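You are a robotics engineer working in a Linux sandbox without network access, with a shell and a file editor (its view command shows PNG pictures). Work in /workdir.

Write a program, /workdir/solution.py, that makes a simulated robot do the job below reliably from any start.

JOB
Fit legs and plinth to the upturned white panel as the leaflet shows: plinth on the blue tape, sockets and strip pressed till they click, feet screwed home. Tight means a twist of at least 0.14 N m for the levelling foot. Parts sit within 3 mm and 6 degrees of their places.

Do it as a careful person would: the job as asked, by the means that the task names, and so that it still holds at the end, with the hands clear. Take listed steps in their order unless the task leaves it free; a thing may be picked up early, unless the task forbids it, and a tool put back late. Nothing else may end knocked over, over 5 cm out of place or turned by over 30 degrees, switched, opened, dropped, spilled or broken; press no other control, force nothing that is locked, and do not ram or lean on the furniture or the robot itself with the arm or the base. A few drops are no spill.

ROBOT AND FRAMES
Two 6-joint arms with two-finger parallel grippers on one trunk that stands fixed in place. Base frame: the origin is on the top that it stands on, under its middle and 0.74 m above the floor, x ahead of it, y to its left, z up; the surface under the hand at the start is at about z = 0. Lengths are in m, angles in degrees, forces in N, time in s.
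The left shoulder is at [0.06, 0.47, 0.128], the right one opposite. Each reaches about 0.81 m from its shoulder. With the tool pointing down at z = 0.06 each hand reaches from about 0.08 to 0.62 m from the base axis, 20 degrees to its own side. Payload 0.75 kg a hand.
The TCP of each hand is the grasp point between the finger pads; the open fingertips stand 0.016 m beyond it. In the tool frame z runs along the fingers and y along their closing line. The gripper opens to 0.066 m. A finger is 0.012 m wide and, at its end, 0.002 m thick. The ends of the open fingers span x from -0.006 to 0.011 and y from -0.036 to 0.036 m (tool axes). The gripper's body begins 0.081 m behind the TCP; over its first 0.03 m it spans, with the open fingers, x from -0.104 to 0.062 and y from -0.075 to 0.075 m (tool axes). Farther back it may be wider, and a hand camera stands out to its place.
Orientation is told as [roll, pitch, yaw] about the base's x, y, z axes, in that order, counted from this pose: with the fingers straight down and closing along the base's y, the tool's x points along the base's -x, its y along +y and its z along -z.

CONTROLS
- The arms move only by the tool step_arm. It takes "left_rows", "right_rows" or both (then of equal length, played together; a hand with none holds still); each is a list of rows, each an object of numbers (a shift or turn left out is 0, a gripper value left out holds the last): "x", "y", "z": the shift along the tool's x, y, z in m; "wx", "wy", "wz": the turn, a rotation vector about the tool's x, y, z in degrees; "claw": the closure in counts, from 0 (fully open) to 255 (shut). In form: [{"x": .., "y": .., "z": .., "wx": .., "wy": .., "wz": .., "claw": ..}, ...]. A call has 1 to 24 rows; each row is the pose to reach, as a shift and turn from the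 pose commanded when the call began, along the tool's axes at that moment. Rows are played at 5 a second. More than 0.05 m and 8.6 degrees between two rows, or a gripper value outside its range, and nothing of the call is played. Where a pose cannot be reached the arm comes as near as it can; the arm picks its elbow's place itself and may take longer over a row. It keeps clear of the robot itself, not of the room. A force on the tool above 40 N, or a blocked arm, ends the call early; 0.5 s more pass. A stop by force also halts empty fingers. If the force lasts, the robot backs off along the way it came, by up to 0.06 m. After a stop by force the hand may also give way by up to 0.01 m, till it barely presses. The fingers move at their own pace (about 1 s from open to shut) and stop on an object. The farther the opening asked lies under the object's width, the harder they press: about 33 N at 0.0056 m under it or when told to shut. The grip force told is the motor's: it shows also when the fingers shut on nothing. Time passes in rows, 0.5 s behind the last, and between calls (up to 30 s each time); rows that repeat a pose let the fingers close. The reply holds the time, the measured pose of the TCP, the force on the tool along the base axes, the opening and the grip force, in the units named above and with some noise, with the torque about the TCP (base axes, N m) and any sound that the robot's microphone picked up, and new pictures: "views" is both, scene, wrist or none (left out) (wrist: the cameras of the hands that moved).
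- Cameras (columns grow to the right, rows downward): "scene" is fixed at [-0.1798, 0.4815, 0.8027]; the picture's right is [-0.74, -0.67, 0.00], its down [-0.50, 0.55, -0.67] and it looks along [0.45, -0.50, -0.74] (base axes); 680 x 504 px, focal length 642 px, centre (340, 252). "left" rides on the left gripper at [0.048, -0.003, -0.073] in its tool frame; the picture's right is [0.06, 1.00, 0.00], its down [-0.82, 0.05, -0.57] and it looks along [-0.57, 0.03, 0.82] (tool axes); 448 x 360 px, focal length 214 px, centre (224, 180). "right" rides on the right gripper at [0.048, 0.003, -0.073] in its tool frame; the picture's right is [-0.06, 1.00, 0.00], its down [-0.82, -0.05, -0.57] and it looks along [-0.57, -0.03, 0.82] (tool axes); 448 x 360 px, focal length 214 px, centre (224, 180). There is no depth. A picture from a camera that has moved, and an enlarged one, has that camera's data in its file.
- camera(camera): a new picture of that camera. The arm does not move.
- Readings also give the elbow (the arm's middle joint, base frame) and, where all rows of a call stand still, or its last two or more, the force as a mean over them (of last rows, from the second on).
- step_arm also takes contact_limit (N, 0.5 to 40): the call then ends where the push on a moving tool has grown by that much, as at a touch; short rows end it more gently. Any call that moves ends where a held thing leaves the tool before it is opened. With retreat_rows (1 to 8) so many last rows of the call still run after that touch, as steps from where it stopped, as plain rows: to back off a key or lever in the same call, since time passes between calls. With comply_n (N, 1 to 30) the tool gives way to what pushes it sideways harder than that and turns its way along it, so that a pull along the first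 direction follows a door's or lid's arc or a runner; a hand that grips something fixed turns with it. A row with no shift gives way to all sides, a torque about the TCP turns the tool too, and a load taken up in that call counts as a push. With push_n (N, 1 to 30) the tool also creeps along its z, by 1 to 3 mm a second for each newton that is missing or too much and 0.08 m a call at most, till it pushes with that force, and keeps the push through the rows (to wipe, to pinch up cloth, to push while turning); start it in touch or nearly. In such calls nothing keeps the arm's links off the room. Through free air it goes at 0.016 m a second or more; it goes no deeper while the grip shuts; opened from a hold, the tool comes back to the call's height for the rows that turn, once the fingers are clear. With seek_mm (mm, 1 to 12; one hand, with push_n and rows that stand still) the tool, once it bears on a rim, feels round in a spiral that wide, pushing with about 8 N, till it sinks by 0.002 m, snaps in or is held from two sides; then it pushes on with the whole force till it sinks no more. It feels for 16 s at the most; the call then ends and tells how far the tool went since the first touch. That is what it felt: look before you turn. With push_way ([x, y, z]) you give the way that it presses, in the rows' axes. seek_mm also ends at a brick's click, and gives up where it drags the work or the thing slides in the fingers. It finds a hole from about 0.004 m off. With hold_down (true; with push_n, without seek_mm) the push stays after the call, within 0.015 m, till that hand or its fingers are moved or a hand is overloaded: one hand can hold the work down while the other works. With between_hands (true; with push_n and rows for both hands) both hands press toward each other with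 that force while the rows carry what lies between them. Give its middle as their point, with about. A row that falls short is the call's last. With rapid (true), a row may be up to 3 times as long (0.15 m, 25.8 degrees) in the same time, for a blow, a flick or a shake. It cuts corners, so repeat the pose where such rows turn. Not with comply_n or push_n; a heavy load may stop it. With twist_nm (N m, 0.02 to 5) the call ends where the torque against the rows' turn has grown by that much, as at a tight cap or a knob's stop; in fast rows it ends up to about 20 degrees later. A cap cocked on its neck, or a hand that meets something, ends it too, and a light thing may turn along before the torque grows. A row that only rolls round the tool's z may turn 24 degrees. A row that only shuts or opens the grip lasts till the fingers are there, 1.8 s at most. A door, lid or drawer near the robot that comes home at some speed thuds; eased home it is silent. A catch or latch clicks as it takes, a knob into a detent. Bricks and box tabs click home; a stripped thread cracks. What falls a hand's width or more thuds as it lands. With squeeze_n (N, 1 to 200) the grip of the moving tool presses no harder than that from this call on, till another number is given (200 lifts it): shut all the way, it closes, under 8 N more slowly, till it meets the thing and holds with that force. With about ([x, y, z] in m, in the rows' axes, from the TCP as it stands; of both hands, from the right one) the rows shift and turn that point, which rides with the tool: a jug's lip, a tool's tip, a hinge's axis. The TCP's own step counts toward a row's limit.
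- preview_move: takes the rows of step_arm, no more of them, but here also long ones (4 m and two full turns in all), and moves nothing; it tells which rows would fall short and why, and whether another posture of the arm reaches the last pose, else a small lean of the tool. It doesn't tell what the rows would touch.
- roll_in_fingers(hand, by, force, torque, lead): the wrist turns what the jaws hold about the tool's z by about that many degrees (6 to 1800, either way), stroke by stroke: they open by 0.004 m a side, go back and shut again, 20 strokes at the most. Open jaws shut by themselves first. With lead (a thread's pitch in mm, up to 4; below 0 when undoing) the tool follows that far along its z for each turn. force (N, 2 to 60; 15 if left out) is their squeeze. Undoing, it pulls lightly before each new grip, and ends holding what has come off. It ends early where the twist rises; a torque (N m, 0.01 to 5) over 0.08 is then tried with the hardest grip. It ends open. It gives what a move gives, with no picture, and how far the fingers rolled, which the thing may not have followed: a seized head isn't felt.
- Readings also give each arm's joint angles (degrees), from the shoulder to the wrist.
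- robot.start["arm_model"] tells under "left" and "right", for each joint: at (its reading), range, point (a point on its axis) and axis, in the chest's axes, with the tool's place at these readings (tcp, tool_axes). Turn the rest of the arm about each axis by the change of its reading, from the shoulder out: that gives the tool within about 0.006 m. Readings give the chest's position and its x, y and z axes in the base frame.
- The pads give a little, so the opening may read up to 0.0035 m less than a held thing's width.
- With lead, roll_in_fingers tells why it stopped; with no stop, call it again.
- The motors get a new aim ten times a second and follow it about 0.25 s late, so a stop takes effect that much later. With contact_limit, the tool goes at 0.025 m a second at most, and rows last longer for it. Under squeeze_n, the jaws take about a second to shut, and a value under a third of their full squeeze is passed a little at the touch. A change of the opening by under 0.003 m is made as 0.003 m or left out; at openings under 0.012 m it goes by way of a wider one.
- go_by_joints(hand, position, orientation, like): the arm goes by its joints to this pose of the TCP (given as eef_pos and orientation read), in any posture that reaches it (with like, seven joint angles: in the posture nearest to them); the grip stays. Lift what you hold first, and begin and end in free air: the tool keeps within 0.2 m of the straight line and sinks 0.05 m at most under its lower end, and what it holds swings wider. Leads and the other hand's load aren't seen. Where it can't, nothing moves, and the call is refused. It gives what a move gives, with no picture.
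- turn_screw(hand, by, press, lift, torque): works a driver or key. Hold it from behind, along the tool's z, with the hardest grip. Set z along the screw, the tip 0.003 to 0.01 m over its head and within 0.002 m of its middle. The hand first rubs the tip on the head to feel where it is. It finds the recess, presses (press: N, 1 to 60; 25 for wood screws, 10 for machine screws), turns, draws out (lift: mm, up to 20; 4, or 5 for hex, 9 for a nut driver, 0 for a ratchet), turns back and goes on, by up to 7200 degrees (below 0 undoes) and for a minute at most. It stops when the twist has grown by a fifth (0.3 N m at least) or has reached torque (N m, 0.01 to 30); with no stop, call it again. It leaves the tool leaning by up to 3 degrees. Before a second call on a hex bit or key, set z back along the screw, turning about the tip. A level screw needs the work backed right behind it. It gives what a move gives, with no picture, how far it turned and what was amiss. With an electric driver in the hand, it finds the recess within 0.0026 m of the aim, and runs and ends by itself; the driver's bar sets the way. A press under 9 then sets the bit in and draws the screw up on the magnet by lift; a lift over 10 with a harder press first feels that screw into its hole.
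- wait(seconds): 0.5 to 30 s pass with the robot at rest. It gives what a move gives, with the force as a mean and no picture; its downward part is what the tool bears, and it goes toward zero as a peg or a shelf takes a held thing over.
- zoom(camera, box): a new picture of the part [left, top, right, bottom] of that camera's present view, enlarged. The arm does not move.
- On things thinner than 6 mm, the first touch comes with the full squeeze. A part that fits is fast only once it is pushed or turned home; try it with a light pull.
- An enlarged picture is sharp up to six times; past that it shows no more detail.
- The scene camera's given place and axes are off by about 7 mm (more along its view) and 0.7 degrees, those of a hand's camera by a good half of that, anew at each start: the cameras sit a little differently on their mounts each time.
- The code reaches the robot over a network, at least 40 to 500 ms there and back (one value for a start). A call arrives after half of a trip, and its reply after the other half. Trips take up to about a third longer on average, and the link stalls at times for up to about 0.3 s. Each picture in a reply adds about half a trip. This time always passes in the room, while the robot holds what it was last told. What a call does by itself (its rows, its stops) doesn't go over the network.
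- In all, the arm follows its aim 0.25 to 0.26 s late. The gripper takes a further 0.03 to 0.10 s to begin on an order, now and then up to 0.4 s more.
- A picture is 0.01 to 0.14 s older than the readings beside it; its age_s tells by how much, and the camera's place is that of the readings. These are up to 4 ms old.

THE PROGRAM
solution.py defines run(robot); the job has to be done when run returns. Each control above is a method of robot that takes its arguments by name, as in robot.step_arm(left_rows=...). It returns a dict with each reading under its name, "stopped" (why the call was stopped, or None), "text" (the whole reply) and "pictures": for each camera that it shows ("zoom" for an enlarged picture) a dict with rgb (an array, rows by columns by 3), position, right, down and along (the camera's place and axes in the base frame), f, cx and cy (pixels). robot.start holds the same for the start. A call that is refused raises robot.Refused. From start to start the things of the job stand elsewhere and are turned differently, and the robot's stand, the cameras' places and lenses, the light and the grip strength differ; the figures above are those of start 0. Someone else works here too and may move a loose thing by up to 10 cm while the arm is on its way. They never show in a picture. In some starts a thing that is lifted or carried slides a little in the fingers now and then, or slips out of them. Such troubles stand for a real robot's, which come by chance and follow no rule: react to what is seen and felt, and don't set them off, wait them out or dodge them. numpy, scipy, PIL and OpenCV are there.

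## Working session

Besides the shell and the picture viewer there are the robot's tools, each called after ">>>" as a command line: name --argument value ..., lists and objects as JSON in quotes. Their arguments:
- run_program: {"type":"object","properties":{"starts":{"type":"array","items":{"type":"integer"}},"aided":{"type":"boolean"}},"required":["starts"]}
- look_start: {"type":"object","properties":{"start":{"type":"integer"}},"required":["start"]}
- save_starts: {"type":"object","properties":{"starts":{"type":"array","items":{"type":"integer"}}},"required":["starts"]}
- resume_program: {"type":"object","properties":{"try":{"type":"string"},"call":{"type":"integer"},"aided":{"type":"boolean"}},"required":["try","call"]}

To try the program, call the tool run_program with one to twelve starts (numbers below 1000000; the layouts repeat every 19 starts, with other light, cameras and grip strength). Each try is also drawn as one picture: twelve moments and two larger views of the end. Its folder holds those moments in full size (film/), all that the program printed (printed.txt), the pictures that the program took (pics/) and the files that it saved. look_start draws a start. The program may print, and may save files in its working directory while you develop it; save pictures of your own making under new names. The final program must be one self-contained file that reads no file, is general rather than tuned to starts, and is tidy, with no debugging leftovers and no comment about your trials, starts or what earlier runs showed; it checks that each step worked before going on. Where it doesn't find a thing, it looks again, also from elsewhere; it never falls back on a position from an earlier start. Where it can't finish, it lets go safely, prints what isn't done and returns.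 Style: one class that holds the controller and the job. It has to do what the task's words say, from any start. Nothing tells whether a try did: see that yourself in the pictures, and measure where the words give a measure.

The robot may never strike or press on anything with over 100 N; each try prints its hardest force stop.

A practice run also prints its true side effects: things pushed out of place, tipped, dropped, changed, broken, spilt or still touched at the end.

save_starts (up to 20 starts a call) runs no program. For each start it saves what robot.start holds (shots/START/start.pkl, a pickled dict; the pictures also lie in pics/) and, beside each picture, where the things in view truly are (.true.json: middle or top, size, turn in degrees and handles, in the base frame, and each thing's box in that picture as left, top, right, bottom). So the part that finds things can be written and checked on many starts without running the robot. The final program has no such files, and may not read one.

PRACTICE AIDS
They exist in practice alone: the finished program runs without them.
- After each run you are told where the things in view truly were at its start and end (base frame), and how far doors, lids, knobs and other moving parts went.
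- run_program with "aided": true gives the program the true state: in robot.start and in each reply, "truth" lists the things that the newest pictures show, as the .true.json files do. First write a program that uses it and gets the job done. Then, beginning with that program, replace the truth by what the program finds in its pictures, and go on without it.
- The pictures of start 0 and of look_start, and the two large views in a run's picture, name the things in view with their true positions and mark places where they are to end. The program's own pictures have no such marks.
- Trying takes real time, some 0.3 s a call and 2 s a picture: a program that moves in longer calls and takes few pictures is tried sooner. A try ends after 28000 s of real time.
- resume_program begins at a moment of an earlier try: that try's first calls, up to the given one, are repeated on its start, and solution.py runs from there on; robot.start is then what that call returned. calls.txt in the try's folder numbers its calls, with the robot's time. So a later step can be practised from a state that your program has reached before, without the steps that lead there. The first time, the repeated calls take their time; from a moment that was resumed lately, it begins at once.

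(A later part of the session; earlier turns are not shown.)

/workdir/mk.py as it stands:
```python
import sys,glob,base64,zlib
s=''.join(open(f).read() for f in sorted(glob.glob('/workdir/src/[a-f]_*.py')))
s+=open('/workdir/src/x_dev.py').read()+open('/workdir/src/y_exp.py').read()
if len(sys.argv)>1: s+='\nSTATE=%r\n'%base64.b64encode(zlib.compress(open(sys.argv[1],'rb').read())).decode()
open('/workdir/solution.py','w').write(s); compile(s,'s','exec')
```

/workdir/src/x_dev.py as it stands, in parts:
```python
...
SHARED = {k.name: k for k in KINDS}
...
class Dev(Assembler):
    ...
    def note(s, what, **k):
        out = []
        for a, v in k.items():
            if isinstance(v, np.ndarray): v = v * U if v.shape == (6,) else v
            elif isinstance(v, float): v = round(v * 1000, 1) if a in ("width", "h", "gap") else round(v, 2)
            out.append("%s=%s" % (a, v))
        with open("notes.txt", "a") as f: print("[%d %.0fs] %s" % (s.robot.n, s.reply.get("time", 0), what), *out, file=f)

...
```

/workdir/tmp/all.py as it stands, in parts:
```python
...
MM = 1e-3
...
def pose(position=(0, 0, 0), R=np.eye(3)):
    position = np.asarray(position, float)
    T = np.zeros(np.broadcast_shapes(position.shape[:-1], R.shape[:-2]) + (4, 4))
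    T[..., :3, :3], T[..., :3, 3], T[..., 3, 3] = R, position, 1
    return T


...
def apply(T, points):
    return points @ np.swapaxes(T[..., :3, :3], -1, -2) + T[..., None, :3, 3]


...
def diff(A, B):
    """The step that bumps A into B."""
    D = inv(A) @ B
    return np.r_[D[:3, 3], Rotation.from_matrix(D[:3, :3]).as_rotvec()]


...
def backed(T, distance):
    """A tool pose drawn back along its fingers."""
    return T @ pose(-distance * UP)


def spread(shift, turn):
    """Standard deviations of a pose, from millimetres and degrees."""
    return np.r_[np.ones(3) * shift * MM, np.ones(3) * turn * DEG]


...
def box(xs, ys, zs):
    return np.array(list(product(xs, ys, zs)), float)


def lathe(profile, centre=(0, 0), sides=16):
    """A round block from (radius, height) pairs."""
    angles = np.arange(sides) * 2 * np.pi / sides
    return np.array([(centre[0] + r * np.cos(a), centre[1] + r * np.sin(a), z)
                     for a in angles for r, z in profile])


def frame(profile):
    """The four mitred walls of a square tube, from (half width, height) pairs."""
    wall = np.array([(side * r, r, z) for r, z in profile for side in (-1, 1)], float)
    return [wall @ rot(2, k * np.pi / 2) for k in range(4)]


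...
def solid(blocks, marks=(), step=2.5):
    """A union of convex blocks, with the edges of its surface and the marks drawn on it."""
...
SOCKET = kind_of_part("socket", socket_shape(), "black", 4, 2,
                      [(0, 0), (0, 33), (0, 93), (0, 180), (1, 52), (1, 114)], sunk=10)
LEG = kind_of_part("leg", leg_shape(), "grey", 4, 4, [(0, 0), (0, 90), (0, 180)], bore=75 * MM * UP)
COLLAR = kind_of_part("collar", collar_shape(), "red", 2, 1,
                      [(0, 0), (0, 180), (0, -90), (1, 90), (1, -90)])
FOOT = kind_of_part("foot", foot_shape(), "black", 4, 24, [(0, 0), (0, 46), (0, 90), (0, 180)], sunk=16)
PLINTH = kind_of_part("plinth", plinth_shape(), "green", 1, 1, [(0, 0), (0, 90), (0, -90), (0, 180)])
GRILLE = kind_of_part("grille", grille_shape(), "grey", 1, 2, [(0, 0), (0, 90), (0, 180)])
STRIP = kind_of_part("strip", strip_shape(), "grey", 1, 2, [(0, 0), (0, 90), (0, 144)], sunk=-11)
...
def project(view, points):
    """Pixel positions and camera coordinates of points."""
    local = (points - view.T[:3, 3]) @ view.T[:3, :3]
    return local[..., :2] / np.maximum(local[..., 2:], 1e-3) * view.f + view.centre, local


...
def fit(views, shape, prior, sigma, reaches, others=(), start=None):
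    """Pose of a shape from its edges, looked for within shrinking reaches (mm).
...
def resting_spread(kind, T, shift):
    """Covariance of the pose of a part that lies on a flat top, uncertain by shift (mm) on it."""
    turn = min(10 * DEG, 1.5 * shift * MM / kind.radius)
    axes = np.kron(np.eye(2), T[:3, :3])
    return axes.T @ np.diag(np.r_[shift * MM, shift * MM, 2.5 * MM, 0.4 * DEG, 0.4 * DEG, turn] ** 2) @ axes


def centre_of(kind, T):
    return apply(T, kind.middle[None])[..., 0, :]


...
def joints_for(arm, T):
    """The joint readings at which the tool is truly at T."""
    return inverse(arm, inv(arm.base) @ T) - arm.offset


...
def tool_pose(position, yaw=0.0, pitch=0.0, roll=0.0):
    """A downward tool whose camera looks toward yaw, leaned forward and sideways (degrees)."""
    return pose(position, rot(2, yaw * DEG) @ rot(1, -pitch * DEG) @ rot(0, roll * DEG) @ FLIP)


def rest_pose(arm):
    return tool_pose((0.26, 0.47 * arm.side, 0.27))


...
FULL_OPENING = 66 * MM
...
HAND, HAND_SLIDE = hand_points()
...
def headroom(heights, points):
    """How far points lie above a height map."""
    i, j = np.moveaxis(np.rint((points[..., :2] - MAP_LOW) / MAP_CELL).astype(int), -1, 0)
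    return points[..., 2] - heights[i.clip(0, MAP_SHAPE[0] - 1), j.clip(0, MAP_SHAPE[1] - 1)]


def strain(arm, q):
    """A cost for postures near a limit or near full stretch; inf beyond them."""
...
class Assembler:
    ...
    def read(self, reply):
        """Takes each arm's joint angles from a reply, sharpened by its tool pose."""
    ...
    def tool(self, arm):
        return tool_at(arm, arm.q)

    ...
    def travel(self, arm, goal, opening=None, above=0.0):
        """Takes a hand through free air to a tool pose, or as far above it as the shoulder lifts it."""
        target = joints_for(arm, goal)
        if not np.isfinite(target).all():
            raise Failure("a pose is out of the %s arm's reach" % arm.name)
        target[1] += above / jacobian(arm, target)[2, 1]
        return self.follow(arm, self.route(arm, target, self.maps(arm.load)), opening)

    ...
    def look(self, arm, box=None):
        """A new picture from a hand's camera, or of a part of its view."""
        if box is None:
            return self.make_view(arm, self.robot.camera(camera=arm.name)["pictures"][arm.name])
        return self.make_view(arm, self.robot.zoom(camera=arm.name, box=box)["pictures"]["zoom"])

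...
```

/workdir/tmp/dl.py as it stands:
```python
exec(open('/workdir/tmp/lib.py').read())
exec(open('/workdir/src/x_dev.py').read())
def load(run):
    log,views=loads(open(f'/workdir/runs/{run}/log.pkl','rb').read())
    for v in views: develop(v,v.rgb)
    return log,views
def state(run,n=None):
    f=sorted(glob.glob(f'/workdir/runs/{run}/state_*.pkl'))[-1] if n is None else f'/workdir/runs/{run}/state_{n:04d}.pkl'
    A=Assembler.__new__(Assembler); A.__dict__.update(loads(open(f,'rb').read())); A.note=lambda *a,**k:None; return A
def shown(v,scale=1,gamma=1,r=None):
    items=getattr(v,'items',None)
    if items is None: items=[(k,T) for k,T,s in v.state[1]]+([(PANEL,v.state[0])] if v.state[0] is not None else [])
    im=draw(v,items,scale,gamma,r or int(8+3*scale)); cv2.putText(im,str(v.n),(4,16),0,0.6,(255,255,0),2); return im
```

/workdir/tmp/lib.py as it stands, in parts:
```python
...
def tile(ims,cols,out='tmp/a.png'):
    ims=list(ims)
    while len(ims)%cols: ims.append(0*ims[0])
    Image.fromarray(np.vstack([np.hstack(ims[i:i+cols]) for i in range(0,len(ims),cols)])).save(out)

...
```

View /workdir/tmp/a.png

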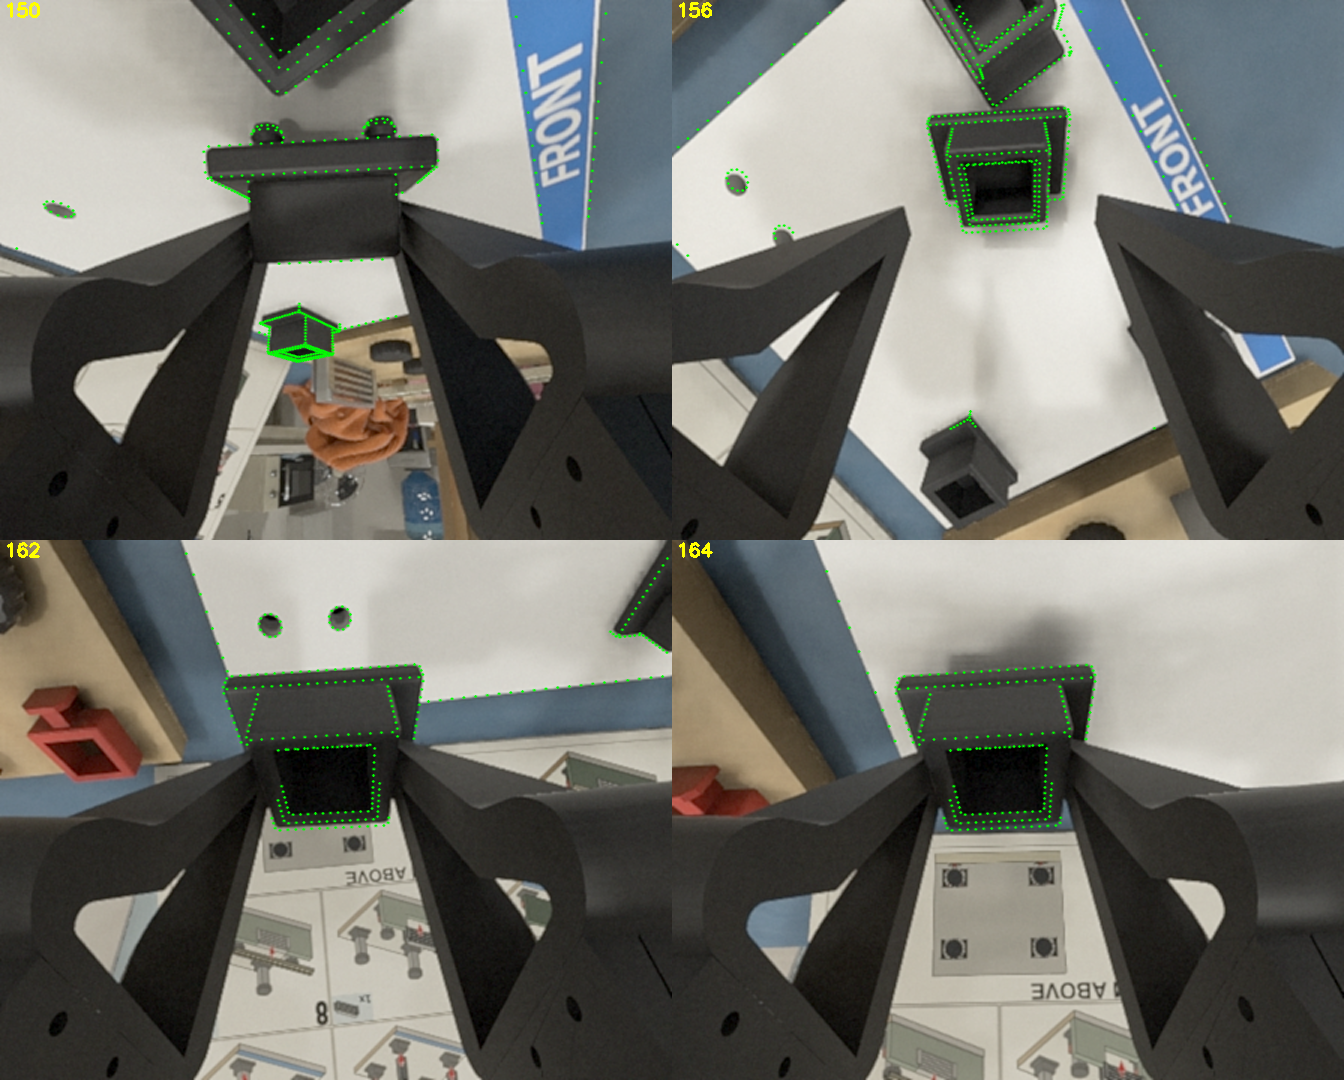

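```bash
cd /workdir && export OMP_NUM_THREADS=1 OPENBLAS_NUM_THREADS=1 && cat > tmp/bev.py <<'E'
exec(open('tmp/dl.py').read())
import re,copy
cases=[]
for run in ('016_start1','016_start2','016_start18'):
    log,views=load(run)
    ns=[int(m.group(1)) for m in re.finditer(r'\[(\d+) \d+s\] pick look',open(f'runs/{run}/notes.txt').read())]
    for v in views:
        if v.n in ns:
            k,T,_=min(v.state[1],key=lambda p:np.linalg.norm(centre_of(p[0],p[1])-(v.tool@pose((0,0,0.05)))[:3,3]))
            cases.append((run,v,k,T))
for kind in (SOCKET,LEG,COLLAR):
  for b in (0,0.2,0.4,0.6,0.8):
    k2=copy.copy(kind)
    if kind is SOCKET:
        pegs = [lathe([(3.3, -10), (4.6, -8.5), (4.6, 0)], (x, 0), 12) for x in (-16, 16)]
        walls = frame([(18, 7), (18, 28), (14.1, 28), (12.6, 26), (12.6, 7)])
        k2.__dict__.update(vars(solid([box((-27, 27), (-19, 19), (0, 7))] + walls + pegs)))
    E=k2.edges.copy(); sharp=(E[:,10]==0)&(np.abs(E[:,8])<0.99); E[sharp,:3]-=b*MM*E[sharp,6:9]; E[sharp,9]+=b*MM; k2.edges=E
    zs=[];ss=[];tl=[]
    for run,v,k,T in cases:
        if k is kind and T[2,2]>0.95:
            S=resting_spread(kind,T,6)
            f=fit([v],k2,T,S,(6,4,2.5,1.5,1)); zs.append((f.T[2,3]*1000-(22 if T[2,3]>0.0195 else 18))); ss.append(f.support)
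    print(kind.name,b,np.round(zs,1),np.mean(zs).round(2),np.mean(ss).round(3))
log,views=load('016_start18')
for n,c,kw,r,st in log:
    if n in(141,143,144,155,156,157,163,165,166): print(n,[(t['centre'],t['yaw'],t['tilt']) for t in r.get('truth',[]) if t['name']=='leg socket'])
E
python3 tmp/bev.py
```

```text
socket 0 [-1.2 -0.5  2.2  2.1 -1.3 -1.3 -1.3 -1.7] -0.39 0.754
socket 0.2 [-0.6  0.3  2.9  2.5 -0.6 -0.7 -0.7 -1.4] 0.19 0.764
socket 0.4 [ 0.1  1.1  3.4  3.3  0.   0.2 -0.1 -1. ] 0.9 0.748
socket 0.6 [ 0.8  1.7 -2.3  4.   0.7  0.9  0.5 -0.5] 0.75 0.688
socket 0.8 [ 1.9  2.7 -2.3  4.8  1.8  1.8  1.6  0.4] 1.58 0.661
leg 0 [-1.4 -1.3 -2.5 -1.7 -1.9 -1.3 -2.4 -1.5 -1.9] -1.76 0.764
leg 0.2 [-0.4 -0.8 -1.3 -0.9 -1.2 -0.9 -1.5 -1.  -0.8] -0.98 0.787
leg 0.4 [ 0.4 -0.1 -0.2 -0.1 -0.5 -0.3 -0.7 -0.5 -0.1] -0.24 0.806
leg 0.6 [ 1.4  0.5  0.8  0.6  0.1 -0.1  0.   0.3  0.3] 0.46 0.807
leg 0.8 [2.4 1.1 2.  1.5 0.9 0.4 0.8 0.8 1.3] 1.24 0.802
collar 0 [-2.1 -1.6 -2.7 -2.2 -2.4] -2.2 0.797
collar 0.2 [-1.6 -1.7 -2.6 -2.1 -1.8] -1.97 0.814
collar 0.4 [-0.9 -2.8 -2.5 -1.8 -0.9] -1.76 0.799
collar 0.6 [ 0.  -3.4 -1.9 -1.2  0.1] -1.27 0.745
collar 0.8 [ 0.7 -3.2 -1.1 -0.6  1. ] -0.63 0.685
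141 [([0.276, 0.071, 0.027], -90.0, 0), ([0.278, -0.109, 0.027], 91.0, 0), ([0.416, 0.072, 0.027], -90.0, 0), ([0.167, -0.327, 0.019], -137.0, 93)]
144 [([0.276, 0.071, 0.027], -90.0, 0), ([0.278, -0.109, 0.027], 91.0, 0), ([0.416, 0.072, 0.027], -90.0, 0), ([0.167, -0.327, 0.019], -137.0, 93)]
155 [([0.276, 0.071, 0.027], -90.0, 0), ([0.278, -0.109, 0.027], 91.0, 0), ([0.416, 0.072, 0.027], -90.0, 0), ([0.305, -0.061, 0.036], 150.0, 33)]
157 [([0.276, 0.071, 0.027], -90.0, 0), ([0.278, -0.109, 0.027], 91.0, 0), ([0.416, 0.072, 0.027], -90.0, 0), ([0.305, -0.061, 0.036], 150.0, 33)]
163 [([0.276, 0.071, 0.027], -90.0, 0), ([0.278, -0.109, 0.027], 91.0, 0), ([0.416, 0.072, 0.027], -90.0, 0), ([0.415, -0.108, 0.042], 90.0, 0)]
165 [([0.276, 0.071, 0.027], -90.0, 0), ([0.278, -0.109, 0.027], 91.0, 0), ([0.416, 0.072, 0.027], -90.0, 0), ([0.417, -0.106, 0.042], 90.0, 0)]
166 [([0.276, 0.071, 0.027], -90.0, 0), ([0.278, -0.109, 0.027], 91.0, 0), ([0.416, 0.072, 0.027], -90.0, 0), ([0.416, -0.108, 0.042], 91.0, 0)]
```

```bash
cd /workdir && cp src/y_exp.py tmp/y_fit1.py && cat > src/y_exp.py <<'E'


def shots(s, arm, part, point, size, angles):
    maps = s.maps()
    P = apply(part.T, np.array([point]) * MM)[0]
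    for yaw, pitch in angles:
        for d in (0.06, 0.08, 0.10, 0.13, 0.16):
            T = backed(tool_pose(P, yaw, pitch), d); q = joints_for(arm, T)
            if np.isfinite(strain(arm, q)) and headroom(maps[2], apply(T, HAND + HAND_SLIDE * FULL_OPENING)).min() > 0: break
        else: continue
        try: s.travel(arm, T, FULL_OPENING)
        except Failure: continue
        cam = Record(T=s.tool(arm) @ arm.mount, f=214, centre=np.array([224, 180]))
        px, loc = project(cam, P); h = size * MM * 214 / loc[2]
        v = s.look(arm, [int(px[0] - h * 1.244), int(px[1] - h), int(px[0] + h * 1.244), int(px[1] + h)])
        v.items = [(part.kind, part.T)]; v.tag = (part.kind.name, yaw, pitch, d)
        s.note("shot", tag=v.tag, shape=v.rgb.shape, f=v.f)


def experiment(s):
    L, R = s.arms["left"], s.arms["right"]
    def get(kind, side): return max((p for p in s.parts if p.kind is kind and p.T[1, 3] * side > 0), key=lambda p: p.merit)
    A = [(0, 0), (0, 30), (-90, 30), (90, 25), (180, 25), (-45, 20)]
    shots(s, L, get(SOCKET, 1), (0, 0, 14), 34, A)
    shots(s, L, get(FOOT, 1), (0, 0, 7), 28, A[:3])
    shots(s, L, get(LEG, 1), (0, 0, 70), 22, A[:2])
    shots(s, L, get(GRILLE, 1), (0, 0, 22), 55, A)
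    shots(s, L, get(GRILLE, 1), (45, 0, 30), 26, A)
    shots(s, L, get(STRIP, 1), (125, 0, 8), 22, A + [(180, 50), (0, 50)])
    shots(s, L, get(STRIP, 1), (-125, 0, 8), 22, A + [(180, 50), (0, 50)])
    shots(s, L, get(STRIP, 1), (0, 0, 8), 40, A[:3])
    s.travel(L, rest_pose(L))
    shots(s, R, get(COLLAR, -1), (0, -6, 9), 34, A)
    shots(s, R, get(PLINTH, -1), (90, 10, 50), 40, A + [(-60, 40), (-120, 40)])
    shots(s, R, get(PLINTH, -1), (0, 0, 50), 70, A)
E
python3 mk.py runs/016_start2/state_0082.pkl
```

```text
(no output)
```

>>> resume_program --try "016_start2" --call 82 --aided true

```text
start 2: the program ran to its end; ended at 419 s after 144 calls; force stops 0; side effects: none; picture: runs/017_start2/film.png
truly, at the start (base frame, m): slim unit floor panel middle [0.358, 0.01, 0.009], turned 90.0 degrees; square leg middle [0.3, 0.229, 0.06], turned -89.0 degrees; square leg middle [0.307, -0.181, 0.06], turned -89.0 degrees; square leg middle [0.298, 0.313, 0.06], turned -89.0 degrees; square leg middle [0.308, -0.265, 0.06], turned -89.0 degrees; red plinth collar middle [0.451, -0.18, 0.031], turned -89.0 degrees; red plinth collar middle [0.452, -0.264, 0.031], turned -89.0 degrees; notched green plinth middle [0.344, -0.355, 0.066], turned 1.0 degrees; vent grille middle [0.444, 0.274, 0.045], turned -89.0 degrees; leg socket middle [0.23, 0.227, 0.031], turned -89.0 degrees; levelling foot middle [0.37, 0.23, 0.021], turned -89.0 degrees; leg socket middle [0.237, -0.182, 0.031], turned -89.0 degrees; levelling foot middle [0.377, -0.181, 0.021], turned -89.0 degrees; leg socket middle [0.228, 0.311, 0.031], turned -89.0 degrees; levelling foot middle [0.368, 0.314, 0.021], turned -89.0 degrees; leg socket middle [0.238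, -0.266, 0.031], turned -89.0 degrees
truly, at the end (base frame, m): slim unit floor panel middle [0.358, 0.01, 0.009], turned 90.0 degrees; square leg middle [0.3, 0.229, 0.06], turned -89.0 degrees; square leg middle [0.307, -0.181, 0.06], turned -89.0 degrees; square leg middle [0.298, 0.313, 0.06], turned -89.0 degrees; square leg middle [0.308, -0.265, 0.06], turned -89.0 degrees; red plinth collar middle [0.451, -0.18, 0.031], turned -89.0 degrees; red plinth collar middle [0.452, -0.264, 0.031], turned -89.0 degrees; notched green plinth middle [0.344, -0.355, 0.066], turned 1.0 degrees; vent grille middle [0.444, 0.274, 0.045], turned -89.0 degrees; leg socket middle [0.23, 0.227, 0.031], turned -89.0 degrees; levelling foot middle [0.37, 0.23, 0.021], turned -89.0 degrees; leg socket middle [0.237, -0.182, 0.031], turned -89.0 degrees; levelling foot middle [0.377, -0.181, 0.021], turned -89.0 degrees; leg socket middle [0.228, 0.311, 0.031], turned -89.0 degrees; levelling foot middle [0.368, 0.314, 0.021], turned -89.0 degrees; leg socket middle [0.238, -0.266, 0.031], turned -89.0 degrees
```

```bash
cd /workdir && export OMP_NUM_THREADS=1 OPENBLAS_NUM_THREADS=1 && cat runs/017_start2/notes.txt | cut -c1-120; cat runs/017_start2/printed.txt
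```

```text
[84 93s] shot tag=('socket', 0, 0, 0.06) shape=(360, 448, 3) f=716.2
[86 95s] shot tag=('socket', 0, 30, 0.06) shape=(360, 448, 3) f=720.8
[89 102s] shot tag=('socket', -90, 30, 0.08) shape=(360, 448, 3) f=811.8
[92 111s] shot tag=('socket', 90, 25, 0.06) shape=(360, 448, 3) f=710.9
[96 121s] shot tag=('socket', 180, 25, 0.06) shape=(360, 448, 3) f=714.1
[99 128s] shot tag=('socket', -45, 20, 0.06) shape=(360, 448, 3) f=716.2
[101 132s] shot tag=('foot', 0, 0, 0.06) shape=(360, 448, 3) f=876.4
[103 135s] shot tag=('foot', 0, 30, 0.08) shape=(360, 448, 3) f=969.4
[106 142s] shot tag=('foot', -90, 30, 0.08) shape=(360, 448, 3) f=976.2
[108 147s] shot tag=('leg', 0, 0, 0.06) shape=(360, 448, 3) f=1101.7
[110 149s] shot tag=('leg', 0, 30, 0.06) shape=(360, 448, 3) f=1101.7
[112 152s] shot tag=('grille', 0, 0, 0.06) shape=(360, 448, 3) f=448.4
[114 155s] shot tag=('grille', 0, 30, 0.06) shape=(360, 448, 3) f=442.3
[117 161s] shot tag=('grille', -90, 30, 0.06) shape=(360, 448, 3) f=440.2
[120 170s] shot tag=('grille', 90, 25, 0.06) shape=(360, 448, 3) f=435.7
[123 176s] shot tag=('grille', -45, 20, 0.06) shape=(360, 448, 3) f=443.2
[125 179s] shot tag=('grille', 0, 0, 0.06) shape=(360, 448, 3) f=940.5
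[127 182s] shot tag=('grille', 0, 30, 0.06) shape=(360, 448, 3) f=929.2
[130 188s] shot tag=('grille', -90, 30, 0.06) shape=(360, 448, 3) f=940.5
[133 196s] shot tag=('grille', 90, 25, 0.06) shape=(360, 448, 3) f=929.2
[136 206s] shot tag=('grille', 180, 25, 0.06) shape=(360, 448, 3) f=931.8
[139 214s] shot tag=('grille', -45, 20, 0.06) shape=(360, 448, 3) f=929.2
[141 219s] shot tag=('strip', 0, 0, 0.06) shape=(360, 448, 3) f=1101.7
[143 222s] shot tag=('strip', 0, 30, 0.06) shape=(360, 448, 3) f=1101.7
[146 228s] shot tag=('strip', -90, 30, 0.1) shape=(360, 448, 3) f=1390.9
[149 236s] shot tag=('strip', 90, 25, 0.06) shape=(360, 448, 3) f=1090.6
[152 246s] shot tag=('strip', 180, 25, 0.06) shape=(360, 448, 3) f=1116.0
[155 253s] shot tag=('strip', -45, 20, 0.06) shape=(360, 448, 3) f=1101.7
[158 260s] shot tag=('strip', 180, 50, 0.06) shape=(360, 448, 3) f=1101.7
[161 270s] shot tag=('strip', 0, 50, 0.06) shape=(360, 448, 3) f=1101.7
[164 278s] shot tag=('strip', 0, 30, 0.06) shape=(360, 448, 3) f=1129.1
[166 283s] shot tag=('strip', -90, 30, 0.06) shape=(360, 448, 3) f=1101.7
[168 286s] shot tag=('strip', -45, 20, 0.06) shape=(360, 448, 3) f=1116.0
[170 290s] shot tag=('strip', 0, 50, 0.06) shape=(360, 448, 3) f=1116.0
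[172 293s] shot tag=('strip', 0, 0, 0.06) shape=(360, 448, 3) f=596.1
[174 296s] shot tag=('strip', 0, 30, 0.06) shape=(360, 448, 3) f=602.5
[176 301s] shot tag=('strip', -90, 30, 0.06) shape=(360, 448, 3) f=607.2
[179 309s] shot tag=('collar', 0, 0, 0.06) shape=(360, 448, 3) f=720.8
[181 312s] shot tag=('collar', 0, 30, 0.06) shape=(360, 448, 3) f=720.8
[183 317s] shot tag=('collar', -90, 30, 0.06) shape=(360, 448, 3) f=707.5
[186 326s] shot tag=('collar', 90, 25, 0.06) shape=(360, 448, 3) f=720.8
[188 331s] shot tag=('collar', 180, 25, 0.06) shape=(360, 448, 3) f=714.1
[191 339s] shot tag=('collar', -45, 20, 0.06) shape=(360, 448, 3) f=716.2
[193 343s] shot tag=('plinth', 0, 0, 0.06) shape=(360, 448, 3) f=621.9
[195 346s] shot tag=('plinth', 0, 30, 0.06) shape=(360, 448, 3) f=611.3
[198 352s] shot tag=('plinth', -90, 30, 0.06) shape=(360, 448, 3) f=597.8
[201 361s] shot tag=('plinth', 90, 25, 0.08) shape=(360, 448, 3) f=688.6
[203 366s] shot tag=('plinth', 180, 25, 0.06) shape=(360, 448, 3) f=611.3
[206 374s] shot tag=('plinth', -45, 20, 0.08) shape=(360, 448, 3) f=690.4
[208 377s] shot tag=('plinth', -60, 40, 0.08) shape=(360, 448, 3) f=685.5
[210 381s] shot tag=('plinth', -120, 40, 0.08) shape=(360, 448, 3) f=680.7
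[213 388s] shot tag=('plinth', 0, 0, 0.06) shape=(360, 448, 3) f=351.5
[215 390s] shot tag=('plinth', 0, 30, 0.06) shape=(360, 448, 3) f=349.0
[218 397s] shot tag=('plinth', -90, 30, 0.06) shape=(360, 448, 3) f=345.2
[221 405s] shot tag=('plinth', 90, 25, 0.06) shape=(360, 448, 3) f=352.1
[223 410s] shot tag=('plinth', 180, 25, 0.06) shape=(360, 448, 3) f=347.4
[226 419s] shot tag=('plinth', -45, 20, 0.08) shape=(360, 448, 3) f=394.9
```

```bash
cd /workdir && export OMP_NUM_THREADS=1 OPENBLAS_NUM_THREADS=1 && cat > tmp/ms.py <<'E'
exec(open('tmp/dl.py').read())
log,views=load('017_start2')
name=sys.argv[1]; idx=eval(sys.argv[2]); overlay=len(sys.argv)>3
vs=[v for v in views if v.tag[0]==name]
kind=SHARED[name]; T=vs[0].items[0][1]
f=fit(vs,kind,T,resting_spread(kind,T,4),(4,3,2,1.2,0.8)); print(f.support,diff(T,f.T)*U,f.T[:3,3]*1000)
ims=[]
for i in idx:
    v=vs[i]
    g=fit([v],kind,f.T,spread(0.7,0.15),(1.5,1,0.7)); print(v.n,v.tag,round(g.support,2),diff(f.T,g.T)*U)
    v.items=[(kind,g.T)] if overlay else []
    ims.append(shown(v,1,0.45 if kind.tone=='black' else 0.9,r=14))
tile(ims,3)
E
python3 tmp/ms.py socket 'range(6)' 1
```

```text
0.6796011252738444 [ 0.4 -0.   1.2  0.1 -0.2  0.6] [229.4 229.3  22.7]
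84 ('socket', 0, 0, 0.06) 0.8 [-0.2 -0.4 -1.2  0.   0.  -0. ]
86 ('socket', 0, 30, 0.06) 0.8 [-0.  -0.7 -0.5  0.  -0.  -0. ]
89 ('socket', -90, 30, 0.08) 0.8 [-0.5  0.5 -0.3 -0.  -0.  -0. ]
92 ('socket', 90, 25, 0.06) 0.86 [ 0.6 -0.2 -0.2  0.   0.  -0. ]
96 ('socket', 180, 25, 0.06) 0.48 [ 0.3  0.5 -0.5 -0.   0.  -0. ]
99 ('socket', -45, 20, 0.06) 0.75 [-0.7 -0.3 -0.8  0.  -0.   0. ]
```

View /workdir/tmp/a.png

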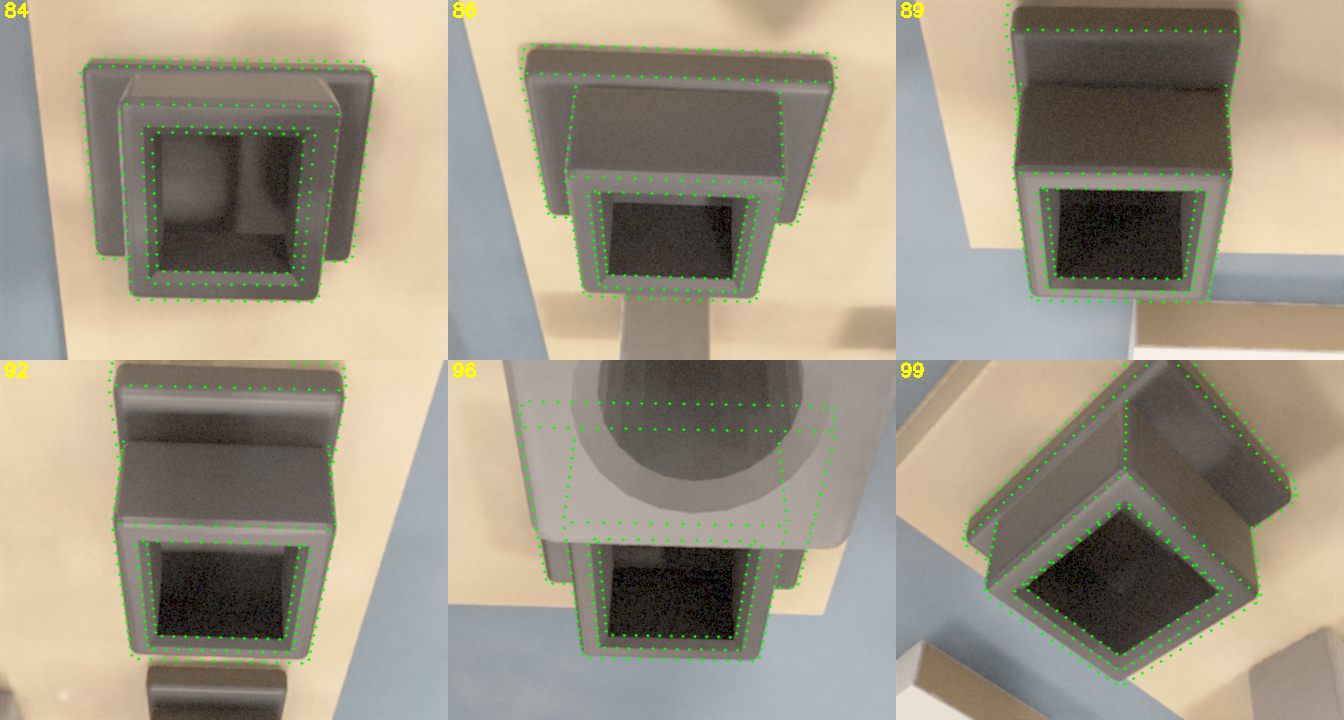

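```bash
cd /workdir && export OMP_NUM_THREADS=1 OPENBLAS_NUM_THREADS=1 && python3 tmp/ms.py collar 'range(6)' 1 && cp tmp/a.png tmp/b.png && python3 tmp/ms.py grille '[0,1,2,3,5,6,7,8,9]' 1
```

```text
0.7350162455184099 [ 0.2 -0.2  0.5 -0.   0.2 -0.2] [ 461.2 -259.9   22. ]
179 ('collar', 0, 0, 0.06) 0.85 [-0.   0.4 -1.3  0.  -0.  -0. ]
181 ('collar', 0, 30, 0.06) 0.87 [ 0.3  1.1 -1.  -0.  -0.  -0. ]
183 ('collar', -90, 30, 0.06) 0.82 [ 0.5 -0.3 -0.4  0.   0.  -0. ]
186 ('collar', 90, 25, 0.06) 0.79 [-0.8 -0.  -0.3 -0.  -0.  -0. ]
188 ('collar', 180, 25, 0.06) 0.8 [-0.4 -0.6 -0.7 -0.  -0.   0. ]
191 ('collar', -45, 20, 0.06) 0.72 [ 0.7  0.3 -0.5  0.   0.   0. ]
0.6887758139898622 [-0.3  0.1  1.2 -0.3 -0.   0.4] [443.2 277.4  22.4]
112 ('grille', 0, 0, 0.06) 0.67 [ 0.1 -0.3 -0.8 -0.   0.   0.1]
114 ('grille', 0, 30, 0.06) 0.69 [ 0.3 -0.8 -0.7  0.1  0.  -0. ]
117 ('grille', -90, 30, 0.06) 0.52 [-0.1  0.1 -0.   0.  -0.   0. ]
120 ('grille', 90, 25, 0.06) 0.67 [ 0.3  0.1  0.   0.  -0.  -0. ]
125 ('grille', 0, 0, 0.06) 0.82 [-0.1 -0.1 -0.3 -0.1  0.  -0. ]
127 ('grille', 0, 30, 0.06) 0.8 [ 0.2 -0.   0.   0.  -0.   0. ]
130 ('grille', -90, 30, 0.06) 0.86 [-0.4  0.1 -0.2 -0.  -0.  -0. ]
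133 ('grille', 90, 25, 0.06) 0.9 [ 0.1 -0.5  0.1  0.  -0.  -0. ]
136 ('grille', 180, 25, 0.06) 0.79 [ 0.3  0.1  0.2  0.   0.  -0. ]
```

View /workdir/tmp/b.png

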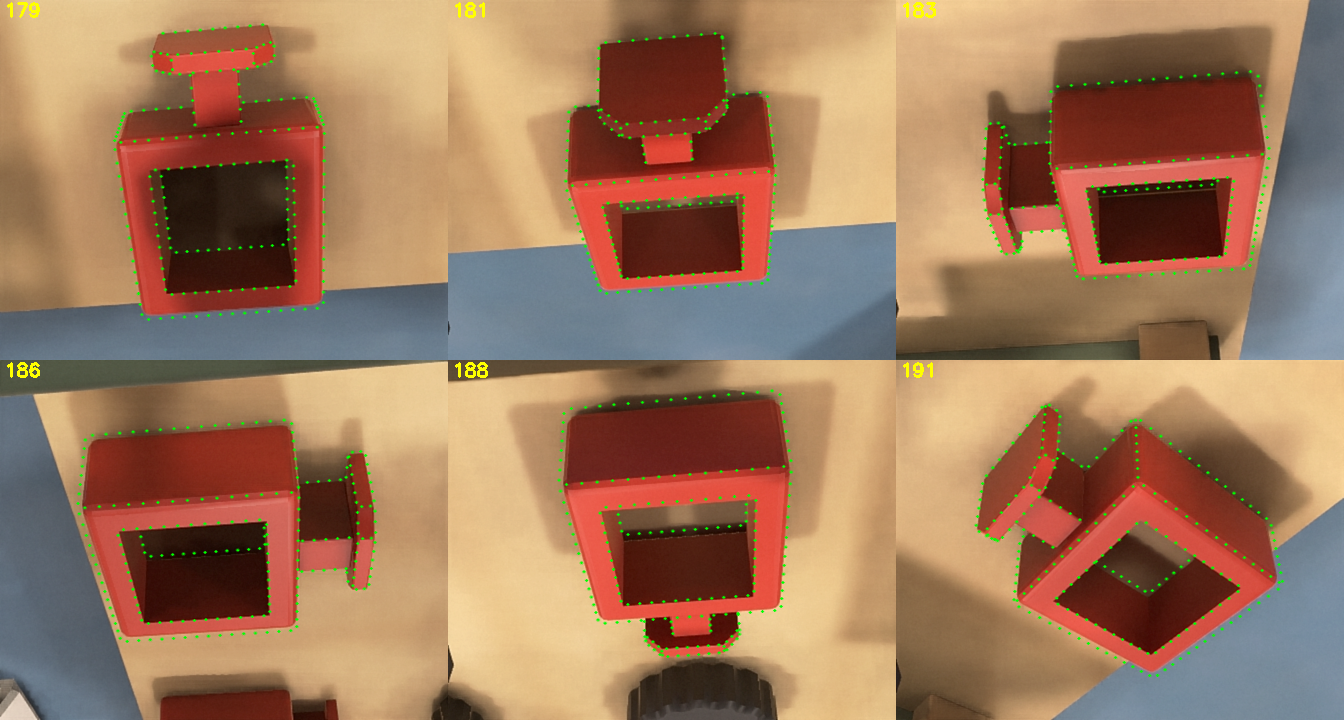

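View /workdir/tmp/a.png

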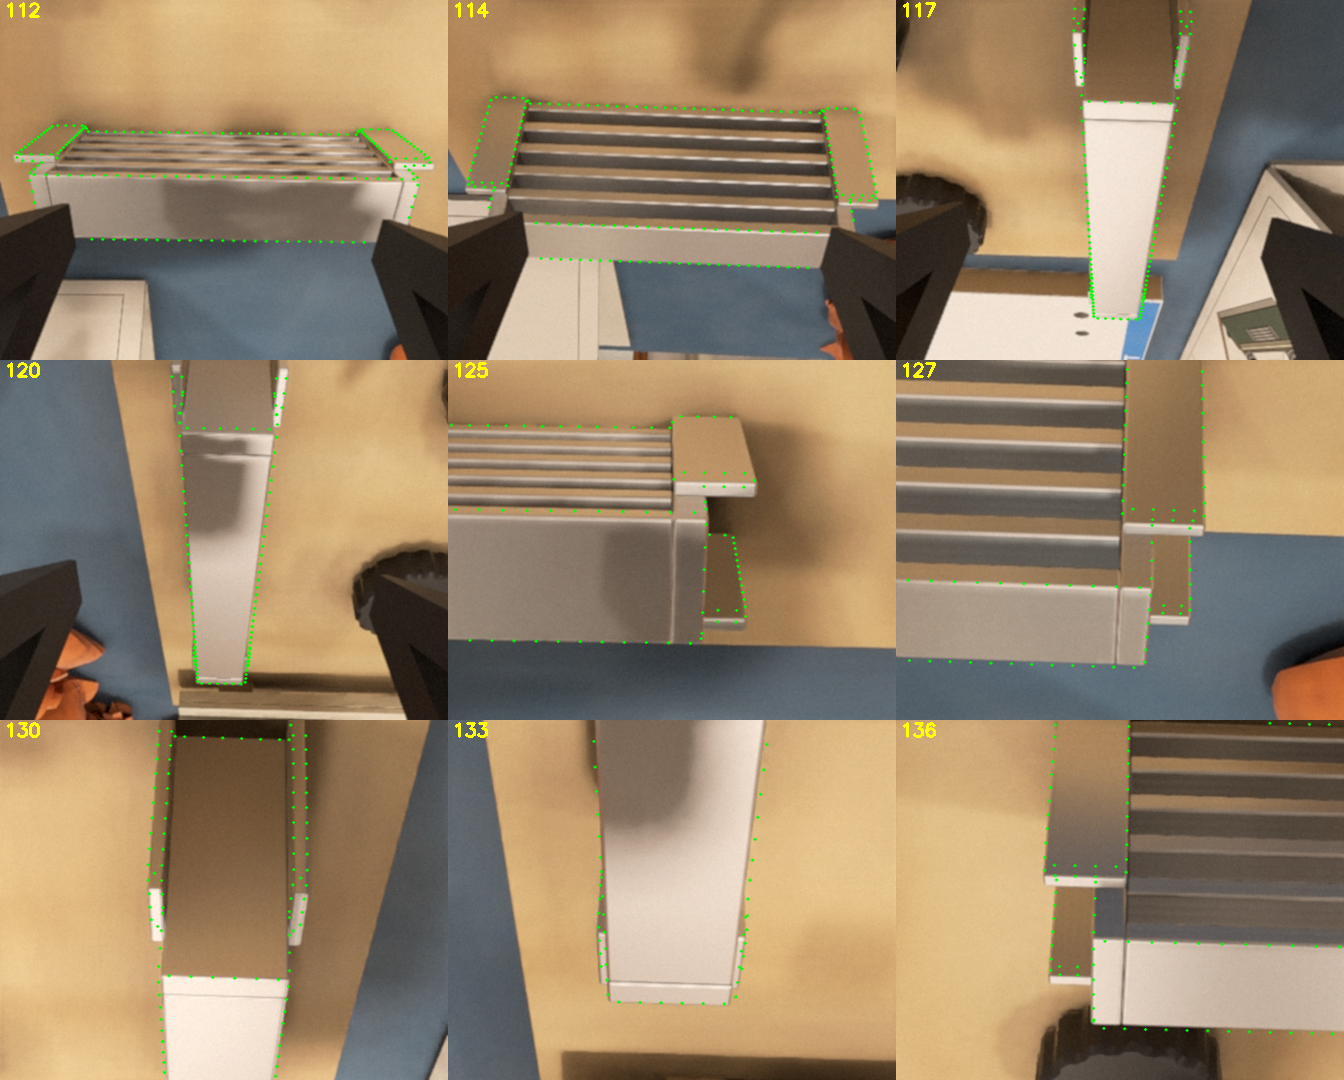

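```bash
cd /workdir && export OMP_NUM_THREADS=1 OPENBLAS_NUM_THREADS=1 && python3 - <<'E'
exec(open('tmp/dl.py').read())
log,views=load('017_start2')
ims=[]
for v in views:
    if v.n in (127,136,139,123):
        v.items=[]; ims.append(shown(v,1.5,1))
tile(ims,2,'tmp/b.png')
E
python3 tmp/ms.py strip '[0,1,2,3,4,5,6,7,9,10,11,14]' 1
```

```text
0.2715415758761758 [ 0.6  0.2  0.6 -0.   0.1 -0. ] [249.3  11.9  10.2]
141 ('strip', 0, 0, 0.06) 0.32 [-0.4 -0.1 -0.   0.  -0.  -0. ]
143 ('strip', 0, 30, 0.06) 0.33 [-0. -0.  0.  0. -0. -0.]
146 ('strip', -90, 30, 0.1) 0.31 [-0.   0.3  0.  -0.  -0.   0. ]
149 ('strip', 90, 25, 0.06) 0.32 [ 0.  -0.5 -0.   0.   0.  -0. ]
152 ('strip', 180, 25, 0.06) 0.45 [ 0.2 -0.  -0.  -0.  -0.   0. ]
155 ('strip', -45, 20, 0.06) 0.26 [-0.1  0.2 -0.  -0.   0.   0. ]
158 ('strip', 180, 50, 0.06) 0.23 [ 0.3 -0.  -0.   0.   0.   0. ]
161 ('strip', 0, 50, 0.06) 0.36 [ 0.1  0.  -0.  -0.   0.   0. ]
166 ('strip', -90, 30, 0.06) 0.37 [ 0.   0.1 -0.   0.  -0.  -0. ]
168 ('strip', -45, 20, 0.06) 0.3 [-0.1  0.2 -0.1 -0.  -0.  -0. ]
170 ('strip', 0, 50, 0.06) 0.47 [-0.4  0.  -0.  -0.  -0.   0. ]
176 ('strip', -90, 30, 0.06) 0.26 [ 0.  -0.1 -0.   0.  -0.   0.1]
```

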